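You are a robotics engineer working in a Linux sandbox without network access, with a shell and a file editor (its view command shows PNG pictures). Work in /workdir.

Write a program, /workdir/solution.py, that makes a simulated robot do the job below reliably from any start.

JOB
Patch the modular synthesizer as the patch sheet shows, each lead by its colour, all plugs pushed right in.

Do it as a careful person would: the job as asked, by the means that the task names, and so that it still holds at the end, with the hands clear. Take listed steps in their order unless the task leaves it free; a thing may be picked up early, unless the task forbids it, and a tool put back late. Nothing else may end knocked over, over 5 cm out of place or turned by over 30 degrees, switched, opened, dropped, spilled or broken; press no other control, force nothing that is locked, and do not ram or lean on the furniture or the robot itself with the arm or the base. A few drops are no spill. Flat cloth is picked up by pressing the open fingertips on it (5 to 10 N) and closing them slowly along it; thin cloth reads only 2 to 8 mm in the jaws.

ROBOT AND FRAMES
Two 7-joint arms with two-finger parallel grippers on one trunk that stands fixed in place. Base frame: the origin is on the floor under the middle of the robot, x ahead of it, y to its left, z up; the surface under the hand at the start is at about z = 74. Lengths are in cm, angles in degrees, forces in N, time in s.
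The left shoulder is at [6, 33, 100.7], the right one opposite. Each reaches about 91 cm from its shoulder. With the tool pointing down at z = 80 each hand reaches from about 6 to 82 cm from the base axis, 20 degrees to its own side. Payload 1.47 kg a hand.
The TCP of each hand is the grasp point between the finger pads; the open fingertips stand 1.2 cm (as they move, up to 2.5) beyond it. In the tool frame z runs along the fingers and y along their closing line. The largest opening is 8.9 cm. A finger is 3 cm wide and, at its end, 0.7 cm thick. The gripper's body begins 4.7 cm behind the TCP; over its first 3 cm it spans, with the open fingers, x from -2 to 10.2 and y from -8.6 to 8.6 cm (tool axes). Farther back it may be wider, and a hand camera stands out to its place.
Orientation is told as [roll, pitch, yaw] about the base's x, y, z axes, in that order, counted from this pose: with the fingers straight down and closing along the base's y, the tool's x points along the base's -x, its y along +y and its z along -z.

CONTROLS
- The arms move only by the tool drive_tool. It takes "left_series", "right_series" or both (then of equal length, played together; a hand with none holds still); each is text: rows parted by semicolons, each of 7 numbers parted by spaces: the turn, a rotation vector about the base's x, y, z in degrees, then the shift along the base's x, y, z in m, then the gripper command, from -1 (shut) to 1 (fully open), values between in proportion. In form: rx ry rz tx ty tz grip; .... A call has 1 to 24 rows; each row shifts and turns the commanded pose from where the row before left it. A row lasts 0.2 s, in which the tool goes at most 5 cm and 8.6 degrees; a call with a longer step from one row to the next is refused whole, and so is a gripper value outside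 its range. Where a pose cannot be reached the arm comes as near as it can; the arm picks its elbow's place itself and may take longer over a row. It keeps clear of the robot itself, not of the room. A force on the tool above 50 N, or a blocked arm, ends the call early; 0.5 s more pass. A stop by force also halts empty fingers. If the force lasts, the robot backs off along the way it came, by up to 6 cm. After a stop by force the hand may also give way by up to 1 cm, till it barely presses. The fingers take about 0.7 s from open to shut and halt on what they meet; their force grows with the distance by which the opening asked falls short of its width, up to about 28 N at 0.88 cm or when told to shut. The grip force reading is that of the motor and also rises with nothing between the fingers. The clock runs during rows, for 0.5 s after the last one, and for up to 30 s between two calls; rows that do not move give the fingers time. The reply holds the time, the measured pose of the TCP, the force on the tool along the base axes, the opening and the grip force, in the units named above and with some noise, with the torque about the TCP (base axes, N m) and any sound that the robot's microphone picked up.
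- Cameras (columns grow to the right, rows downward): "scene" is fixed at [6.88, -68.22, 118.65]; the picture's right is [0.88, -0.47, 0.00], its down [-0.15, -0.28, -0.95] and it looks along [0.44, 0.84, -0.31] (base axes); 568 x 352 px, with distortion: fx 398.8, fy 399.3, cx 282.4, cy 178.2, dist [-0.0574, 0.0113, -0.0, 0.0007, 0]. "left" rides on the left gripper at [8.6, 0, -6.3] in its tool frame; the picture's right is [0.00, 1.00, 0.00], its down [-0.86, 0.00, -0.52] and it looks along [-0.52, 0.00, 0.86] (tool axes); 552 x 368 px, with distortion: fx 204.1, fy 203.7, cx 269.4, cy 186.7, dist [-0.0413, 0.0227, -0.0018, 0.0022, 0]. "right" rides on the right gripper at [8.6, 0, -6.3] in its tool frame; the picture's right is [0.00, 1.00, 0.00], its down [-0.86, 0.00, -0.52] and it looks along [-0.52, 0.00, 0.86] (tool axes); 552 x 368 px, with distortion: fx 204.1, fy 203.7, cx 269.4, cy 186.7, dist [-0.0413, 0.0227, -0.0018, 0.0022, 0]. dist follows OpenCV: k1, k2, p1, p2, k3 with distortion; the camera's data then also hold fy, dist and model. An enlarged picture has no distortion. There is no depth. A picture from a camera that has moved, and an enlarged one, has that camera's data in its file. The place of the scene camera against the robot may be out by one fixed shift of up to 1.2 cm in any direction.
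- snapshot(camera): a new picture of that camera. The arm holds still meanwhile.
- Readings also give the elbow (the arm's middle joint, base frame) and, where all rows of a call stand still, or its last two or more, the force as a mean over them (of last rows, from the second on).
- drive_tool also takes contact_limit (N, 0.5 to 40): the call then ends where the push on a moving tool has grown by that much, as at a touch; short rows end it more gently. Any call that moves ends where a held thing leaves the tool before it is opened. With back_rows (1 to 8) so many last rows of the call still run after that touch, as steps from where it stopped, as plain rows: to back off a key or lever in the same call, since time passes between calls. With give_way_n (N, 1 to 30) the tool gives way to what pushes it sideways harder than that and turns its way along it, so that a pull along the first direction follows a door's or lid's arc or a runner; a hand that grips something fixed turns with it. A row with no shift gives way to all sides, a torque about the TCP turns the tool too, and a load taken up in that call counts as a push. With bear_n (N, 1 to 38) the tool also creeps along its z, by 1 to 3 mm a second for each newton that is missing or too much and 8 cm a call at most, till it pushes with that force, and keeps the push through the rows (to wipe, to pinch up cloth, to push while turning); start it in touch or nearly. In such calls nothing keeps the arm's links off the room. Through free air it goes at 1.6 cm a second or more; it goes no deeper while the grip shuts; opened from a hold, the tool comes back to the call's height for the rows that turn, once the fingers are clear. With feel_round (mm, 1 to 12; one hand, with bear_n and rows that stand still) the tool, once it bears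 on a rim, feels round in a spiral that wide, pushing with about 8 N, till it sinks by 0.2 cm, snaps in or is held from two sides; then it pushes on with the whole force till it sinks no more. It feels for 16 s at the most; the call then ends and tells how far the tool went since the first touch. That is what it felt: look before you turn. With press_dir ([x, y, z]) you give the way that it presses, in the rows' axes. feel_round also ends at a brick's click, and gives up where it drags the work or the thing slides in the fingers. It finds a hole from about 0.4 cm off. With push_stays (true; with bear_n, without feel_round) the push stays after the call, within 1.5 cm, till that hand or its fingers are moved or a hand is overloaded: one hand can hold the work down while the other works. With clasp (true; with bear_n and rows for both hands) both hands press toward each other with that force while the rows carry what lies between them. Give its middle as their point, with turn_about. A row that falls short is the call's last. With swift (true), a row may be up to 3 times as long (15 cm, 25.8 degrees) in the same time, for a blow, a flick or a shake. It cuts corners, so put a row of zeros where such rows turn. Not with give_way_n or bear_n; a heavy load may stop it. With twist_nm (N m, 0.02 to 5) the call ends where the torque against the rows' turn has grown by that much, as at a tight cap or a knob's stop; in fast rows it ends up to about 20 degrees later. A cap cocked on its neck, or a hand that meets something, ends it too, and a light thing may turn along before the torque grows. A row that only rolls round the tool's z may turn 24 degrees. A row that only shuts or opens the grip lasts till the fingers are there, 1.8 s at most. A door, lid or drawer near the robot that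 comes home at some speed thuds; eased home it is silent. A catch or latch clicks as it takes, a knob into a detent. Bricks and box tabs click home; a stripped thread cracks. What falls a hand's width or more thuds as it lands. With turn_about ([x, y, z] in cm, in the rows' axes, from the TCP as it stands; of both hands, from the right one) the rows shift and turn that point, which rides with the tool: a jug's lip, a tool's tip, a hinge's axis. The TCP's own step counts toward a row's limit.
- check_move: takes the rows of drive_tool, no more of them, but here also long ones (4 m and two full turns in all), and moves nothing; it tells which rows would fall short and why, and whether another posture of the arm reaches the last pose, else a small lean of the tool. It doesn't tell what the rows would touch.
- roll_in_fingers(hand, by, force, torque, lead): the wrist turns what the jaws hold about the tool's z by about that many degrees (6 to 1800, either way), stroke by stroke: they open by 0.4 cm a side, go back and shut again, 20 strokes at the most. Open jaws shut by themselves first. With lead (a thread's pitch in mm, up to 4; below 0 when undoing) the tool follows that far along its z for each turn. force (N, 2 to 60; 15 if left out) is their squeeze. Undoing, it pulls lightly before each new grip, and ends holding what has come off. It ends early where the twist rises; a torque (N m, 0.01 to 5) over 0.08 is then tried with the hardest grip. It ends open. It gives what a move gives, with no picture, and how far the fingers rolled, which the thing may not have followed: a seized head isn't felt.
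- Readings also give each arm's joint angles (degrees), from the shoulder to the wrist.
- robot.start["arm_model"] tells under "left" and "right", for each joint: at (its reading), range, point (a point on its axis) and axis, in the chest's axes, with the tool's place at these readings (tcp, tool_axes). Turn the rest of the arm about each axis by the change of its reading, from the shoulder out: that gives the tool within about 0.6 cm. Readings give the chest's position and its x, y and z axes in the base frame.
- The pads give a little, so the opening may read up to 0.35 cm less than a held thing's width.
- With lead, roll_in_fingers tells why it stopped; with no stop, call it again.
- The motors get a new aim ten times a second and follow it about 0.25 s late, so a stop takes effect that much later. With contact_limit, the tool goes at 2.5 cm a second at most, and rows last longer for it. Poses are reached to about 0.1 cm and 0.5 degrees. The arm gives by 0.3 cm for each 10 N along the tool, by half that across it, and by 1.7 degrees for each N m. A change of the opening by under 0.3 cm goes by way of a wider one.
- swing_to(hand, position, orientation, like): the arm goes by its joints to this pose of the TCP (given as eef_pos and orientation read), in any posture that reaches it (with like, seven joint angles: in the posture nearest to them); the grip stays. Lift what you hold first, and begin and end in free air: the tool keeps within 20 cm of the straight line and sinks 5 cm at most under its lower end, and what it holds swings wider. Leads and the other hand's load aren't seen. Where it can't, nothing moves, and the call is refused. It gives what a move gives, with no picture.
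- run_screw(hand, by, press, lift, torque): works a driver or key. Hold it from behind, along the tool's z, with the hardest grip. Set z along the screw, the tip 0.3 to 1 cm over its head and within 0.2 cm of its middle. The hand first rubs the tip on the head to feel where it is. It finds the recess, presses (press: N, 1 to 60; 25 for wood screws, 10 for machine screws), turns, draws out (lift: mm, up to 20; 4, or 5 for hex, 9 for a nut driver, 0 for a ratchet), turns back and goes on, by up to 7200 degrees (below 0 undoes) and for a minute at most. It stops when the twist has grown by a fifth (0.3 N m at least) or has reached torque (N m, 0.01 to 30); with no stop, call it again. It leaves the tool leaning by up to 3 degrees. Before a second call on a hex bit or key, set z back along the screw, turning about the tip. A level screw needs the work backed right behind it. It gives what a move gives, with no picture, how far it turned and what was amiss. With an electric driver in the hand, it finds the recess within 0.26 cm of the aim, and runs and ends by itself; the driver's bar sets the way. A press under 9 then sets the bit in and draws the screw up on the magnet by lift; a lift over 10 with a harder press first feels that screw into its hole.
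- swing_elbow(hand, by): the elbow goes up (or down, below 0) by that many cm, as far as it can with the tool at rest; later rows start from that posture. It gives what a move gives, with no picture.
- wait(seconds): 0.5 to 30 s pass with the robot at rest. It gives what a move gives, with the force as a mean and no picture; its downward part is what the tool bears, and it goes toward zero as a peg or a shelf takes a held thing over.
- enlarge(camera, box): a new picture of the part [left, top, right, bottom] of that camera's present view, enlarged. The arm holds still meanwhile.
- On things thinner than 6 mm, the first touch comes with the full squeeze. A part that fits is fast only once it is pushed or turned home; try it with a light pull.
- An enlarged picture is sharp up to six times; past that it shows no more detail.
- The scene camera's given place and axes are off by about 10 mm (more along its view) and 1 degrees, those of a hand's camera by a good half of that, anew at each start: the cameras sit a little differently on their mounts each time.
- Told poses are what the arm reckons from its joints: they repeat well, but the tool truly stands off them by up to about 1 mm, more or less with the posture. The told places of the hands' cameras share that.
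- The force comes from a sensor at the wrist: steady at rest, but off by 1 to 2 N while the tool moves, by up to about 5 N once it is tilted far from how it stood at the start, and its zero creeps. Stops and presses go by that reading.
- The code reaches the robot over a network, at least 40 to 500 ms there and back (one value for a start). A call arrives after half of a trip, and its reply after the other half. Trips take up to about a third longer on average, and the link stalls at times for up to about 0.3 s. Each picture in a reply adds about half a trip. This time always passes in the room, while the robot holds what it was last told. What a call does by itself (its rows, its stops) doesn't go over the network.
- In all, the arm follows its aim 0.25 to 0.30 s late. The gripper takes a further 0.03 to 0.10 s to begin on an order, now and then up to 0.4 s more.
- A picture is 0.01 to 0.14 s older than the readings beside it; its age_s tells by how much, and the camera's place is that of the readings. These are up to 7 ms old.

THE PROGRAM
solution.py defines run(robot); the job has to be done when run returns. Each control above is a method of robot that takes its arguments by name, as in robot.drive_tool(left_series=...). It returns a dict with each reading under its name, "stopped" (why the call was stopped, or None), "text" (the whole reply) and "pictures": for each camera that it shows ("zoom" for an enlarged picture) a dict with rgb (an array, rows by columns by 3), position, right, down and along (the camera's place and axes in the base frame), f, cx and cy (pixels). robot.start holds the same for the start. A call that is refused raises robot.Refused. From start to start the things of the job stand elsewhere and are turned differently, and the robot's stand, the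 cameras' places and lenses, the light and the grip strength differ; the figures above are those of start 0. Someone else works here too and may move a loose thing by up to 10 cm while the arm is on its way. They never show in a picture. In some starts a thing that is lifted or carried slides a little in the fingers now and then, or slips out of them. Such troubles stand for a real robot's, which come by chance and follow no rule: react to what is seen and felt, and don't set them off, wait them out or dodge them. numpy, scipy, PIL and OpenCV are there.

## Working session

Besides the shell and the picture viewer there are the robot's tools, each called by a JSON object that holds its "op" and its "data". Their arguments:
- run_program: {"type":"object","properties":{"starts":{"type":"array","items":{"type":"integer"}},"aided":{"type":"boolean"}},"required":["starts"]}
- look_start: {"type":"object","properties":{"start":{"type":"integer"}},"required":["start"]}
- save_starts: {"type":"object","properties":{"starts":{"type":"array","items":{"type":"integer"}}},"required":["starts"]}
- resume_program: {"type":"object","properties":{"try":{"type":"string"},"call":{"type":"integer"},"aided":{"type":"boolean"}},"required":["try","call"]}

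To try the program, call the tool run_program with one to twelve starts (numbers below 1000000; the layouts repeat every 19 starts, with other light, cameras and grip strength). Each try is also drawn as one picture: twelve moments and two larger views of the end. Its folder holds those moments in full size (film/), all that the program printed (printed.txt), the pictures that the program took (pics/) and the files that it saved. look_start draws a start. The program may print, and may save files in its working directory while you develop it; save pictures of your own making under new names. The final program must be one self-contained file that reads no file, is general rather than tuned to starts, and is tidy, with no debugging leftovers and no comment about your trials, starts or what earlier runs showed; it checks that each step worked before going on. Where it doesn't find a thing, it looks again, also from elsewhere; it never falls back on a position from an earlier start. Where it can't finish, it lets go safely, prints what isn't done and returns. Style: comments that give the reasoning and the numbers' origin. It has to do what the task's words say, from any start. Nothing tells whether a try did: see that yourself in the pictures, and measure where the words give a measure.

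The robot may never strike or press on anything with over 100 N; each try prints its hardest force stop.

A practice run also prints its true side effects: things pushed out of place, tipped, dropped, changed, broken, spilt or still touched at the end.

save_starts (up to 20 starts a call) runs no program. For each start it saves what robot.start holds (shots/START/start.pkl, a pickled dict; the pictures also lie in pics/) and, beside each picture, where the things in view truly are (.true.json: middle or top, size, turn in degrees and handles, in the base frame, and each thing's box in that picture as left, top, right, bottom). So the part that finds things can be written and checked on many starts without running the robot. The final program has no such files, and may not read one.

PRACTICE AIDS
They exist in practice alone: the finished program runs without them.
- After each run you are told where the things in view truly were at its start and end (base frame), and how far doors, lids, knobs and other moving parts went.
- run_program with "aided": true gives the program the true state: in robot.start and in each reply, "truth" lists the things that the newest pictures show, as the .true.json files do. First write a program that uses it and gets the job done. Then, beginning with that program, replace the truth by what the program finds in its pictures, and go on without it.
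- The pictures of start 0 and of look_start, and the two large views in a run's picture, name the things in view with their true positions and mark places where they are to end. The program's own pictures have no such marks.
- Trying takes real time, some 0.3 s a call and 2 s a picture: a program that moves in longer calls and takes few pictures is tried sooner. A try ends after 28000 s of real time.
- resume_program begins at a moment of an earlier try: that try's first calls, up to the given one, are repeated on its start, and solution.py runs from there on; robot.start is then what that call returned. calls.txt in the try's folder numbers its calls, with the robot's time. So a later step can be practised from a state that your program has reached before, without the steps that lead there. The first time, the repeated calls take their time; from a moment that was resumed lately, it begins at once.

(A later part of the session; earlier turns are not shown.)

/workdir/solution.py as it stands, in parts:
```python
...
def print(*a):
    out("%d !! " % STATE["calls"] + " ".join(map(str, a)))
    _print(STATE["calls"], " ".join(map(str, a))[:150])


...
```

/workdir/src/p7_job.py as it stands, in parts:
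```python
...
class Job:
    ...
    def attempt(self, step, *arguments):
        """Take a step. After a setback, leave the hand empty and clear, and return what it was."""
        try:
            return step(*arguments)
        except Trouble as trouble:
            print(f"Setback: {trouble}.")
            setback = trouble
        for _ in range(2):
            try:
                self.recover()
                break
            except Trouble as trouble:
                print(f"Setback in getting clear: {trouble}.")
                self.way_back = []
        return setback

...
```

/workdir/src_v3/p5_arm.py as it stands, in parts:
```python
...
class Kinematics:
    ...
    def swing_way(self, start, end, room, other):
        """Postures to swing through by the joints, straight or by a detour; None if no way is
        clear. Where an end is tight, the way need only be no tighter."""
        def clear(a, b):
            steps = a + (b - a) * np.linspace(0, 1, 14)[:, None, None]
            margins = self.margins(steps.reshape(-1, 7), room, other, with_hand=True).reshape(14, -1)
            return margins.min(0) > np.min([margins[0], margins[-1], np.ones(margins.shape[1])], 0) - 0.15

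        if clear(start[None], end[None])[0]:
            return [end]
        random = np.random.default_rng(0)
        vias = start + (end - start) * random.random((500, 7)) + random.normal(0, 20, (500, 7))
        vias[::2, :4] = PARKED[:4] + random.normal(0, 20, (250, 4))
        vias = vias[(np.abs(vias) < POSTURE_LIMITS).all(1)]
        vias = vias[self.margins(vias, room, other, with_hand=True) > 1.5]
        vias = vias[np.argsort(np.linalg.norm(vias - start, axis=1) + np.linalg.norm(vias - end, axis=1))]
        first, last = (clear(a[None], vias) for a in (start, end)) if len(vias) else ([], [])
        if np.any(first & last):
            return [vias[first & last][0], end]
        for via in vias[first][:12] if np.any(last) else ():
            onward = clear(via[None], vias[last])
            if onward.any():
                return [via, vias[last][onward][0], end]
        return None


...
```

{"op": "run_program", "data": {"starts": [37], "aided": true}}

```text
start 37: the program ran to its end; ended at 120 s after 62 calls; force stops 0; side effects: none; picture: runs/030_start37/film.png
truly, at the start (base frame, cm): yellow synth lead middle [37.3, 34.1, 74.3]; yellow mini plug middle [45.7, 32.0, 74.5], turned -120.0 degrees; yellow mini plug middle [44.6, 27.6, 74.5], turned -120.0 degrees; red synth lead middle [32.2, 7.2, 74.2]; red mini plug middle [41.5, 10.3, 74.5], turned -84.0 degrees; red mini plug middle [40.7, 5.8, 74.5], turned -84.0 degrees; blue synth lead middle [38.5, -0.8, 74.3]; blue mini plug middle [47.1, -1.9, 74.5], turned -112.0 degrees; blue mini plug middle [46.5, -6.4, 74.5], turned -112.0 degrees; green synth lead middle [44.4, -28.1, 74.3]; green mini plug middle [53.3, -24.1, 74.5], turned -79.0 degrees; green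 mini plug middle [53.0, -28.7, 74.5], turned -79.0 degrees; lfo rate knob middle [63.0, 20.8, 85.9], turned to -40.0 degrees (shut -140.0, open 140.0); oscillator tune knob middle [63.1, 14.8, 85.9], turned to 25.0 degrees (shut -140.0, open 140.0); amplifier gain knob middle [63.5, -5.6, 85.9], turned to -40.0 degrees (shut -140.0, open 140.0); amplifier offset knob middle [63.6, -9.8, 85.9], turned to 25.0 degrees (shut -140.0, open 140.0)
truly, at the end (base frame, cm): yellow synth lead middle [37.3, 34.1, 74.3]; yellow mini plug middle [45.7, 32.0, 74.5], turned -120.0 degrees; yellow mini plug middle [44.6, 27.6, 74.5], turned -120.0 degrees; red synth lead middle [32.2, 7.2, 74.2]; red mini plug middle [41.5, 10.3, 74.5], turned -84.0 degrees; red mini plug middle [40.7, 5.8, 74.5], turned -84.0 degrees; blue synth lead middle [38.5, -0.8, 74.3]; blue mini plug middle [47.1, -1.9, 74.5], turned -112.0 degrees; blue mini plug middle [46.5, -6.4, 74.5], turned -112.0 degrees; green synth lead middle [44.4, -28.1, 74.3]; green mini plug middle [53.3, -24.1, 74.5], turned -79.0 degrees; green mini plug middle [53.0, -28.7, 74.5], turned -79.0 degrees; filter resonance knob middle [63.3, 5.2, 85.9], turned to 25.0 degrees (shut -140.0, open 140.0); filter frequency knob middle [63.2, 9.4, 85.9], turned to -40.0 degrees (shut -140.0, open 140.0); envelope decay knob middle [63.4, -0.2, 85.9], turned to 70.0 degrees (shut -140.0, open 140.0); oscillator tune knob middle [63.1, 14.8, 85.9], turned to 25.0 degrees (shut -140.0, open 140.0)
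truly, parts that move: lfo rate knob turns from -140 (shut) to 140 (open) degrees: -40 at the start, -40 to -40 on the way, -40 at the end; oscillator tune knob turns from -140 (shut) to 140 (open) degrees: 25 at the start, 25 to 25 on the way, 25 at the end; amplifier gain knob turns from -140 (shut) to 140 (open) degrees: -40 at the start, -40 to -40 on the way, -40 at the end; amplifier offset knob turns from -140 (shut) to 140 (open) degrees: 25 at the start, 25 to 25 on the way, 25 at the end; envelope decay knob turns from -140 (shut) to 140 (open) degrees: 70 at the start, 70 to 70 on the way, 70 at the end; filter resonance knob turns from -140 (shut) to 140 (open) degrees: 25 at the start, 25 to 25 on the way, 25 at the end; filter frequency knob turns from -140 (shut) to 140 (open) degrees: -40 at the start, -40 to -40 on the way, -40 at the end
30 [ 0.02 -0.03 -0.  ] -0.06813464678130399
46 [ 0.01 -0.08 -0.  ] -0.017680508274164897
62 [ 0.04 -0.04 -0.  ] 0.024040122486691518
```

```bash
cd /workdir; python3 - <<'E'
p='src/p5_arm.py'; t=open(p).read()
t=t.replace('''        first, last = (clear(a[None], vias) for a in (start, end)) if len(vias) else ([], [])
        if np.any(first & last):
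            return [vias[first & last][0], end]
        for via in vias[first][:12] if np.any(last) else ():
''','''        if not len(vias):
            return None
        first, last = (clear(a[None], vias) for a in (start, end))
        if (first & last).any():
            return [vias[first & last][0], end]
        for via in vias[first][:12] if last.any() else ():
''')
open(p,'w').write(t)
p='src/p7_job.py'; t=open(p).read()
t=t.replace('''        except Trouble as trouble:
            print(f"Setback: {trouble}.")''','''        except (Trouble, ValueError) as trouble:        # a fit may also fail on a useless picture
            print(f"Setback: {trouble}.")''')
open(p,'w').write(t)
E
python3 build.py final; awk 'length>120{print FILENAME":"FNR": "length}' solution.py | wc -l;  awk 'length>120' solution.py; python3 -m pyflakes solution.py 2>&1 | head; wc solution.py
```

```text
4
        values = [view.resample(cv2.GaussianBlur(image, (0, 0), blur), self.grid) for view, image in zip(self.views, images)]
            seeds[:, 6] = -self.sense * np.degrees(np.arctan2(axes[..., 1] @ pose[1][:, 0], axes[..., 0] @ pose[1][:, 0]))
        within_reach = ((hand, hold, piece, plug) for _, hold, piece, plug in sorted(options, key=lambda option: option[0])
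        ways = [partial(re_lay, False), partial(re_lay, True) if len(free) == 2 else partial(self.start_over, colour, plugs[0], leads)]
python3.13: No module named pyflakes
 1660 10912 86745 solution.py
```

```bash
cd /workdir && ls && wc -l src/*.py solution.py && awk 'length>120 {print FILENAME": "FNR": "length}' src/p*.py
```

```text
build.py
exp
pics
runs
shots
solution.py
src
src_v1
src_v2
src_v3
start0
tmp
    90 src/dev.py
   134 src/p1_geometry.py
   165 src/p2_boards.py
    68 src/p3_sheet.py
   248 src/p4_plugs.py
   319 src/p5_arm.py
   110 src/p6_holds.py
   641 src/p7_job.py
  1660 solution.py
  3435 total
src/p4_plugs.py: 138: 125
src/p5_arm.py: 144: 122
src/p7_job.py: 174: 150
src/p7_job.py: 218: 134
src/p7_job.py: 269: 147
src/p7_job.py: 377: 123
src/p7_job.py: 392: 187
src/p7_job.py: 449: 204
src/p7_job.py: 455: 172
src/p7_job.py: 474: 128
src/p7_job.py: 525: 139
src/p7_job.py: 531: 135
src/p7_job.py: 562: 138
```

```bash
cd /workdir && sed -n 1,420p solution.py
```

```text
"""Patch the modular synthesizer as its patch sheet shows.

Lengths are in cm, angles in degrees, forces in N; positions are in the base frame.
"""
from collections import Counter
from functools import partial
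from itertools import islice

import cv2
import numpy as np
from scipy.ndimage import gaussian_filter1d, map_coordinates
from scipy.optimize import least_squares
from scipy.spatial import ConvexHull
from scipy.spatial.distance import cdist
from scipy.spatial.transform import Rotation

TABLE = 74.0            # from the job's description; every grasp also feels for it
UP = np.array([0.0, 0.0, 1.0])

# The synthesizer, as measured in calibrated pictures. Panel coordinates are
# (s, u, n): to the viewer's right, up the slope, out of the panel; their origin
# is the middle of the row of jacks.
TILT = 24.0             # the panel leans back by this, so the jacks point this far down
JACK_Z = TABLE + 6.11
JACKS = (np.arange(12) - 5.5) * 3.0
PANEL_BOTTOM, PANEL_TOP = -3.03, 9.82
LABEL_HALF, LABEL_BOTTOM, LABEL_TOP = 1.3, -1.15, 2.45     # the patch round each OUT jack
MODULES = ((-18, -12, (200, 200, 200)), (-12, -6, (35, 35, 40)), (-6, 3, (215, 205, 160)),
           (3, 9, (40, 85, 110)), (9, 18, (205, 205, 205)))  # from, to, colour
CASE_HALF, CASE_FRONT, CASE_BACK, CASE_TOP = 19.8, 2.3, 14.5, TABLE + 16.2
KNOB_U, KNOB_RADIUS, KNOB_HEIGHT = 6.0, 1.0, 1.6

# A plug, as distances behind the tip of its pin, and its radii.
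PIN, SHOULDER, TAIL = 1.4, 4.2, 5.25
BODY_R, NECK_R, TAIL_R, CABLE_R = 0.535, 0.39, 0.29, 0.18

# The hand, in its tool frame.
CAMERA = np.array([8.6, 0.0, -6.3])
HEEL = np.array([1.5, 0.0, 2.49])     # the nearly shut fingertips' corner on the camera's side
FULL_OPENING = 8.89

COLOURS = ("yellow", "red", "blue", "green")


def unit(v):
    return v / np.linalg.norm(v, axis=-1, keepdims=True)


def turn(vector):
    """Rotation matrix of a rotation vector in degrees."""
    return cv2.Rodrigues(np.radians(np.asarray(vector, float)))[0]


def turn_between(a, b):
    """Rotation vector in degrees that takes the orientation a to b."""
    return Rotation.from_matrix(b @ a.T).as_rotvec(degrees=True)


def direction(yaw, dip=0.0):
    """Unit vector with that heading, pointing `dip` below the horizontal."""
    yaw, dip = np.broadcast_arrays(np.radians(yaw), np.radians(dip))
    return np.stack([np.cos(yaw) * np.cos(dip), np.sin(yaw) * np.cos(dip), -np.sin(dip)], -1)


def heading(v):
    return np.degrees(np.arctan2(v[1], v[0]))


def wrapped(angle):
    return (angle + 180) % 360 - 180


FINGERS_DOWN = np.diag([-1.0, 1.0, -1.0])


def attitude(yaw, lean):
    """Tool axes with the fingertips swung forward by `lean`, the camera behind them."""
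    return turn([0, 0, yaw]) @ turn([0, -lean, 0]) @ FINGERS_DOWN


class Board:
    """An upright plane that leans back: the panel or the sheet."""

    def __init__(self, origin, yaw, tilt, roll=0.0):
        self.origin, self.yaw, self.tilt = np.array(origin, float), yaw, tilt
        self.ahead = direction(yaw)
        normal, right = -direction(yaw, tilt), direction(yaw - 90)
        self.axes = np.array([right, np.cross(normal, right), normal]) @ turn(normal * roll).T
        self.right, self.normal = self.axes[0], self.axes[2]

    def at(self, s, u=0.0, n=0.0):
        return self.origin + np.stack(np.broadcast_arrays(s, u, n), -1) @ self.axes

    def local(self, points):
        return (points - self.origin) @ self.axes.T

    def over_table(self, s, out, height=0.0):
        """The point `out` in front of the origin and `height` over the table."""
        return np.r_[(self.origin + s * self.right - out * self.ahead)[:2], TABLE + height]

    def out(self, points):
        return (self.origin - points) @ self.ahead


class View:
    """A picture and its camera's pose. `mount` corrects the told pose: a shift and a
    rotation vector, both in the camera's own axes."""

    def __init__(self, picture, mount=np.zeros(6)):
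        self.picture, self.rgb, self.f = picture, picture["rgb"], picture["f"]
        told = np.array([picture["right"], picture["down"], picture["along"]], float)
        self.eye = np.asarray(picture["position"], float) + mount[:3] @ told
        self.axes = turn(mount[3:]) @ told

    def project(self, points):
        p, q = self.picture, (points - self.eye) @ self.axes.T
        depth = np.maximum(q[..., 2], 1e-3)
        x, y = q[..., 0] / depth, q[..., 1] / depth
        if "dist" in p:
            k1, k2, p1, p2, k3 = p["dist"]
            r2 = np.minimum(x * x + y * y, 4.0)     # the model only holds inside the picture
            radial = 1 + r2 * (k1 + r2 * (k2 + r2 * k3))
            x, y = (x * radial + 2 * p1 * x * y + p2 * (r2 + 2 * x * x),
                    y * radial + p1 * (r2 + 2 * y * y) + 2 * p2 * x * y)
        return np.stack([p["f"] * x + p["cx"], p.get("fy", p["f"]) * y + p["cy"]], -1)

    def inside(self, pixels):
        rows, columns = self.rgb.shape[:2]
        return ((pixels >= 0) & (pixels <= [columns - 1, rows - 1])).all(-1)

    def resample(self, image, grid):
        """The image as it falls on a 2-D grid of points; zero outside the picture."""
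        pixels = np.clip(self.project(grid), -9, 9999).astype(np.float32)
        return cv2.remap(image, pixels[..., 0], pixels[..., 1], cv2.INTER_LINEAR)


# ---------------------------------------------------------------------------- edges

class Edges:
    """Where a model's edges really are in a picture.

    Each edge is a point with a tangent and a direction toward its inner side. The
    image (one or several channels) is searched across it for the steepest change, with
    `falling` only for one that falls from the inner side outward. `reach` is how far
    to search and `span` how far to average along the edge, in cm at the edge's distance.
    """

    def __init__(self, view, image, points, tangents, inward, reach, span, falling=True):
        pixels = view.project(points)
        along = unit(view.project(points + 0.01 * tangents) - pixels + 1e-9)
        normal = along[:, ::-1] * [1, -1]
        normal *= -np.sign(((view.project(points + 0.01 * inward) - pixels) * normal).sum(1))[:, None]
        scale = view.f / np.maximum((points - view.eye) @ view.axes[2], 1.0)
        across, beside = np.linspace(-reach, reach, 41), np.linspace(-span, span, 5)
        grid = pixels[:, None, None] + scale[:, None, None, None] * (
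            normal[:, None, None] * across[:, None, None] + along[:, None, None] * beside[:, None])
        profile = np.stack([map_coordinates(channel, [grid[..., 1], grid[..., 0]], order=1).mean(2)
                            for channel in np.moveaxis(np.atleast_3d(image), 2, 0)], -1)
        slope = gaussian_filter1d(profile, 2.0, axis=1, order=1, mode="nearest")
        slope = -slope[..., 0] if falling else np.linalg.norm(slope, axis=-1)
        rows, peak = np.arange(len(points)), slope[:, 2:-2].argmax(1) + 2
        a, b, c = (slope[rows, peak + k] for k in (-1, 0, 1))
        shift = np.clip(0.5 * (a - c) / np.minimum(a - 2 * b + c, -1e-9), -1, 1)
        offset = across[peak] + shift * (across[1] - across[0])
        self.inner = profile[rows, np.maximum(peak - 8, 0)]
        self.outer = profile[rows, np.minimum(peak + 8, 40)]
        self.in_view = view.inside(grid).all((1, 2))
        self.ok = self.in_view & (peak > 2) & (peak < 38)
        self.seen = pixels + normal * (offset * scale)[:, None]
        self.gauge = normal / scale[:, None]

    def misses(self, view, points):
        """By how many cm the points miss the edges that were found."""
        return ((view.project(points) - self.seen) * self.gauge).sum(1)[self.ok]


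# ---------------------------------------------------------------------------- panel

def panel_marks():
    """Short pieces of the panel's light/dark borders, as rows of (s, u), the tangent,
    and the direction to the light side. Modules are 0.04 narrower a side than their slots."""
    marks = []
    for left, right in ((-18, -12), (-6, 3), (9, 18)):
        for u in (-2.0, 3.3, 4.3, 8.2, 9.2):
            marks += [(left + 0.04, u, 0, 1, 1, 0), (right - 0.04, u, 0, 1, -1, 0)]
        marks += [(left + 0.04, u, 0, 1, 1, 0) for u in (-0.5, 0.7, 1.9)]
        for s in np.arange(left + 0.75, right, 1.5):
            marks += [(s, PANEL_BOTTOM, 1, 0, 0, 1), (s, PANEL_TOP, 1, 0, 0, -1)]
    for _, right, colour in MODULES:
        s, light = right - 1.5, 1 if colour[0] < 128 else -1
        marks += [(s - LABEL_HALF, u, 0, 1, light, 0) for u in (-0.5, 0.7, 1.9)]
        for side in (-0.7, 0.7):
            marks += [(s + side, LABEL_BOTTOM, 1, 0, 0, light), (s + side, LABEL_TOP, 1, 0, 0, -light)]
    return np.array(marks, float)


MARKS = panel_marks()


def mark_points(panel):
    return panel.at(MARKS[:, 0], MARKS[:, 1])


def panel_edges(view, panel, reach):
    # Blur mixes light, not grey levels: with the gamma undone, it does not shift an edge.
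    light = ((view.rgb / 255.0) ** 2.2).mean(2)
    edges = Edges(view, light, mark_points(panel), MARKS[:, 2:4] @ panel.axes[:2],
                  MARKS[:, 4:6] @ panel.axes[:2], reach, 0.3)
    edges.ok &= edges.inner[:, 0] > 2.0 * edges.outer[:, 0] + 0.002
    return edges


def fit_panel(view, panel, reaches=(1.2, 0.7, 0.35)):
    """The panel's pose in this one view, starting from `panel`; None if it is not there."""
    start = np.r_[panel.origin, panel.yaw, TILT, 0.0]
    slack = np.array([2.0, 2.0, 1.0, 3.0, 0.7, 0.7])       # it stands level on the table
    x = start
    for reach in reaches:
        edges = panel_edges(view, Board(x[:3], *x[3:]), reach)
        if edges.ok.sum() < 12:
            return None

        def errors(x):
            return np.r_[edges.misses(view, mark_points(Board(x[:3], *x[3:]))),
                         0.05 * (x - start) / slack]

        x = least_squares(errors, x, loss="cauchy", f_scale=reach / 6).x
    good = np.abs(errors(x)[:-6]) < 0.08
    upright = MARKS[edges.ok, 3] == 1
    if min(good[upright].sum(), good[~upright].sum()) < 6 or good.sum() < 0.4 * edges.in_view.sum():
        return None
    return Board(x[:3], *x[3:])


def fit_mount(pictures, panel):
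    """How a hand's camera really sits, from pictures of the panel at different yaws and
    leans: only the right mount puts the panel in the same place in all of them.
    Returns the mount and the panel, or None."""
    found = [(p, fit_panel(View(p), panel, (2.0, 1.2, 0.7, 0.35))) for p in pictures]
    found = [(p, panel_edges(View(p), board, 0.3)) for p, board in found if board is not None]
    if len(found) < 3:
        return None

    def errors(x):
        mount, points, slips = x[:6], mark_points(Board(x[6:9], x[9], TILT)), x[10:].reshape(-1, 6)
        misses = [e.misses(View(p, mount + slip), points) / 0.03 for (p, e), slip in zip(found, slips)]
        # Spreads from the robot's description: the mount, and each single told pose.
        return np.concatenate(misses + [mount / 1.0, (slips / np.repeat([0.04, 0.1], 3)).ravel(),
                                        [(x[8] - JACK_Z) / 0.03]])

    x = np.r_[np.zeros(6), panel.origin, panel.yaw, np.zeros(6 * len(found))]
    x = least_squares(errors, x).x
    x = least_squares(errors, x, loss="soft_l1", f_scale=2.0).x
    return x[:6], Board(x[6:9], x[9], TILT)


def painted(patches, box, cell):
    """A template of coloured rectangles (from s, to s, from u, to u, colour) on black."""
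    s, u = np.meshgrid(np.arange(box[0], box[1] + cell / 2, cell / 4),
                       np.arange(box[3], box[2] - cell / 2, -cell / 4))
    image = np.full(s.shape + (3,), 25, np.float32)
    for s0, s1, u0, u1, colour in patches:
        image[(s >= s0) & (s < s1) & (u >= u0) & (u < u1)] = colour
    return np.ascontiguousarray(cv2.GaussianBlur(image, (0, 0), 2.5)[::4, ::4])


def match_board(view, patches, box, cell, planes, half_s, half_u):
    """Lay the picture on each of the planes and slide the template over it.
    Returns the best correlation and the board that gave it."""
    template = painted(patches, box, cell)
    s = np.arange(box[0] - half_s, box[1] + half_s, cell)
    u = np.arange(box[3] + half_u, box[2] - half_u, -cell)
    image, best = view.rgb.astype(np.float32), (-1.0, None)
    for plane in planes:
        flat = view.resample(image, plane.at(*np.meshgrid(s, u)))
        scores = cv2.matchTemplate(flat + 1e-2 * (s % 1)[:, None].astype(np.float32), template,
                                   cv2.TM_CCOEFF_NORMED)
        _, score, _, (column, row) = cv2.minMaxLoc(scores)
        if score > best[0]:
            best = (score, Board(plane.at(s[column] - box[0], u[row] - box[3]), plane.yaw, plane.tilt))
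    return best


def search_panel(view):
    """Look for the panel anywhere on the table ahead: (correlation, board)."""
    patches = [(a, b, PANEL_BOTTOM, PANEL_TOP, colour) for a, b, colour in MODULES]
    patches += [(b - 1.5 - LABEL_HALF, b - 1.5 + LABEL_HALF, LABEL_BOTTOM, LABEL_TOP,
                 (230,) * 3 if colour[0] < 128 else (30,) * 3) for _, b, colour in MODULES]
    box = (-18.5, 18.5, -4.5, 10.5)
    planes = [Board([x, 0, JACK_Z], yaw, TILT) for x in np.arange(35, 82, 1.5) for yaw in range(-24, 25, 4)]
    _, rough = match_board(view, patches, box, 0.75, planes, 36, 1.5)
    planes = [Board([*(rough.origin + d * rough.ahead)[:2], JACK_Z], rough.yaw + a, TILT)
              for d in np.arange(-3, 3.1, 0.5) for a in range(-3, 4)]
    return match_board(view, patches, box, 0.4, planes, 2, 1.2)


def locate_panel(view):
    score, board = search_panel(view)
    return fit_panel(view, board) if score > 0.5 else None


# ---------------------------------------------------------------------------- sheet and wall

def tint(rgb, colour):
    """How clearly each pixel has a lead's colour, from 0 to 1. The lower bounds lie above
    what wood, the wall and the cream and teal modules give, the upper below the leads."""
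    r, g, b = np.moveaxis(np.asarray(rgb, np.float32), -1, 0)
    excess, low, high = {"yellow": (np.minimum(g, 2.5 * g - r) - b - 2 * np.maximum(g - r, 0), 0.25, 0.55),
                         "red": (r - np.maximum(g, b), 0.3, 0.65),
                         "blue": (b - np.maximum(r, g), 0.12, 0.42),
                         "green": (g - np.maximum(r, b), 0.08, 0.38)}[colour]
    share = excess / (np.maximum(np.maximum(r, g), b) + 10)      # + 10 keeps dark grain out
    return np.clip((share - low) / (high - low), 0, 1)


# The sheet is A3 and leans back by 30 degrees on a riser behind the synthesizer. It draws
# the panel 1.08 times as wide; its origin is the middle of the drawn row of jacks.
SHEET_TILT, SHEET_SCALE, SHEET_Z = 30.0, 1.08, TABLE + 32.4
LEGEND_S, LEGEND_ROWS = (-19.3, -12.6), (-7.7, -10.5, -13.4, -16.2)


def search_sheet(view, panel):
    """Where the sheet stands: (correlation, board). The template has no patch in it."""
    patches = [(-99, 99, -99, 99, (120, 110, 95)), (-21.1, 21.1, -20.7, 9.3, (230, 225, 215)),
               (-19.3, 18.6, 6.7, 8.3, (150,) * 3)]
    patches += [(SHEET_SCALE * a + 0.15, SHEET_SCALE * b - 0.15, -1.5, 5.7, 0.8 * np.array(colour) + 20)
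                for a, b, colour in MODULES]
    patches += [(*LEGEND_S, u - 1, u + 1, (120,) * 3) for u in LEGEND_ROWS]
    box = (-23, 23, -18, 11)
    planes = [Board(panel.over_table(0, -behind, SHEET_Z - TABLE), yaw, SHEET_TILT)
              for behind in range(14, 48, 2) for yaw in range(-16, 17, 4)]
    _, rough = match_board(view, patches, box, 0.8, planes, 20, 8)
    planes = [Board(rough.origin + d * unit(rough.origin - view.eye), rough.yaw + a, SHEET_TILT)
              for d in np.arange(-6, 6.1, 1.0) for a in range(-4, 5)]
    return match_board(view, patches, box, 0.35, planes, 2, 2)


def read_sheet(view, sheet):
    """{colour: its two jacks} in the legend's order, or None unless all of it is legible."""
    def spots(s, u, half_s, half_u):
        return view.resample(view.rgb, sheet.at(*np.meshgrid(s + np.linspace(-half_s, half_s, 7),
                                                             u + np.linspace(-half_u, half_u, 7))))

    paper = np.percentile(spots(0, -5.8, 19, 0.3).reshape(-1, 3), 70, axis=0) + 1.0

    def colour_at(*where):
        rgb = spots(*where) * (200 / paper)       # takes out the camera's colour cast
        strengths = [np.percentile(tint(rgb, colour), 85) for colour in COLOURS]
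        return COLOURS[np.argmax(strengths)] if max(strengths) > 0.6 else None

    dots = [colour_at(SHEET_SCALE * s, 0.0, 0.6, 0.5) for s in JACKS]
    legend = [colour_at(np.mean(LEGEND_S), u, 3.0, 0.7) for u in LEGEND_ROWS]
    patch = {colour: [j for j, dot in enumerate(dots) if dot == colour] for colour in legend if colour}
    complete = len(patch) == len(LEGEND_ROWS) and all(len(jacks) == 2 for jacks in patch.values())
    return patch if complete else None


def find_wall(view, panel):
    """The y at which the grey table meets the beige wall on the left, or None."""
    x, y = panel.origin[0] + np.arange(-16, 2, 0.5), np.arange(panel.origin[1] + 24, 90, 0.25)
    grid = np.stack([*np.meshgrid(x, y), np.full((len(y), len(x)), TABLE)], -1)
    rgb = np.median(view.resample(view.rgb, grid), axis=1) + 1.0
    seen = view.inside(view.project(grid)).all(1)
    warmth = np.log(rgb[:, 0] / rgb[:, 2])[seen]
    steps = [np.median(warmth[k:k + 12]) - np.median(warmth[k - 12:k]) + warmth[k:k + 3].mean()
             - warmth[k - 3:k].mean() for k in range(12, len(warmth) - 12)]
    return y[seen][12 + np.argmax(steps)] if steps and max(steps) > 0.2 else None


# ---------------------------------------------------------------------------- plugs

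MIDDLE = (PIN + SHOULDER) / 2


class Plug:
    """A plug by the middle of its body and the way its pin points."""

    def __init__(self, middle, yaw, dip, score=1.0):
        self.middle, self.yaw, self.dip, self.score = np.array(middle, float), wrapped(yaw), dip, score
        self.axis = direction(yaw, dip)
        self.tip = self.middle + MIDDLE * self.axis


def resting_height(dip):
    """How high the middle is when the plug lies on the table, on its body or its pin."""
    sine, cosine = np.sin(np.radians(dip)), np.cos(np.radians(dip))
    return TABLE + np.maximum(BODY_R * cosine + (MIDDLE - PIN) * np.abs(sine), 0.175 + MIDDLE * sine)


def plug_outline():
    """Points of a plug's silhouette, as rows of: distance behind the tip, offset to the side,
    offset along the rim that bulges forward, and the outward normal (side, forward)."""
    rows = []
    for sign in (-1, 1):
        rows += [(d, sign * BODY_R, 0, sign, 0) for d in np.linspace(PIN + 0.2, SHOULDER - 0.2, 7)]
        rows += [(d, sign * np.interp(d, [SHOULDER, TAIL], [NECK_R, TAIL_R]), 0, sign, 0)
                 for d in np.linspace(SHOULDER + 0.35, TAIL - 0.1, 4)]
        rows += [(TAIL + d, sign * CABLE_R, 0, sign, 0) for d in (0.3, 0.6)]
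        for angle in np.radians([8, 24, 40]):
            s, c = np.sin(angle), np.cos(angle)
            rows.append((PIN, sign * 0.5 * s, 0.5 * c, sign * 0.4 * s, c))
        rows.append((SHOULDER - 0.05, sign * 0.47, -0.25, sign * 0.6, -0.8))
    return np.array(rows, float)


OUTLINE = plug_outline()


def outline_scores(view, image, middles, axes, margin):
    """For each pose, how much more `image` holds just inside the silhouette than just outside."""
    sight = unit(middles - view.eye)
    side = unit(np.cross(axes, sight))
    forward, rim = np.cross(sight, side), np.cross(side, axes)
    rim *= np.sign((rim * forward).sum(1))[:, None]
    behind, aside, bulge, normal_side, normal_forward = (c[:, None] for c in OUTLINE.T)
    on_axis = middles[:, None] + (MIDDLE - behind) * axes[:, None]
    points = on_axis + aside * side[:, None] + bulge * rim[:, None]
    normal = normal_side * side[:, None] + normal_forward * forward[:, None]
    depth = np.minimum(margin, np.where(bulge == 0, np.abs(aside), margin))
    return (view.resample(image, points - depth * normal)
```

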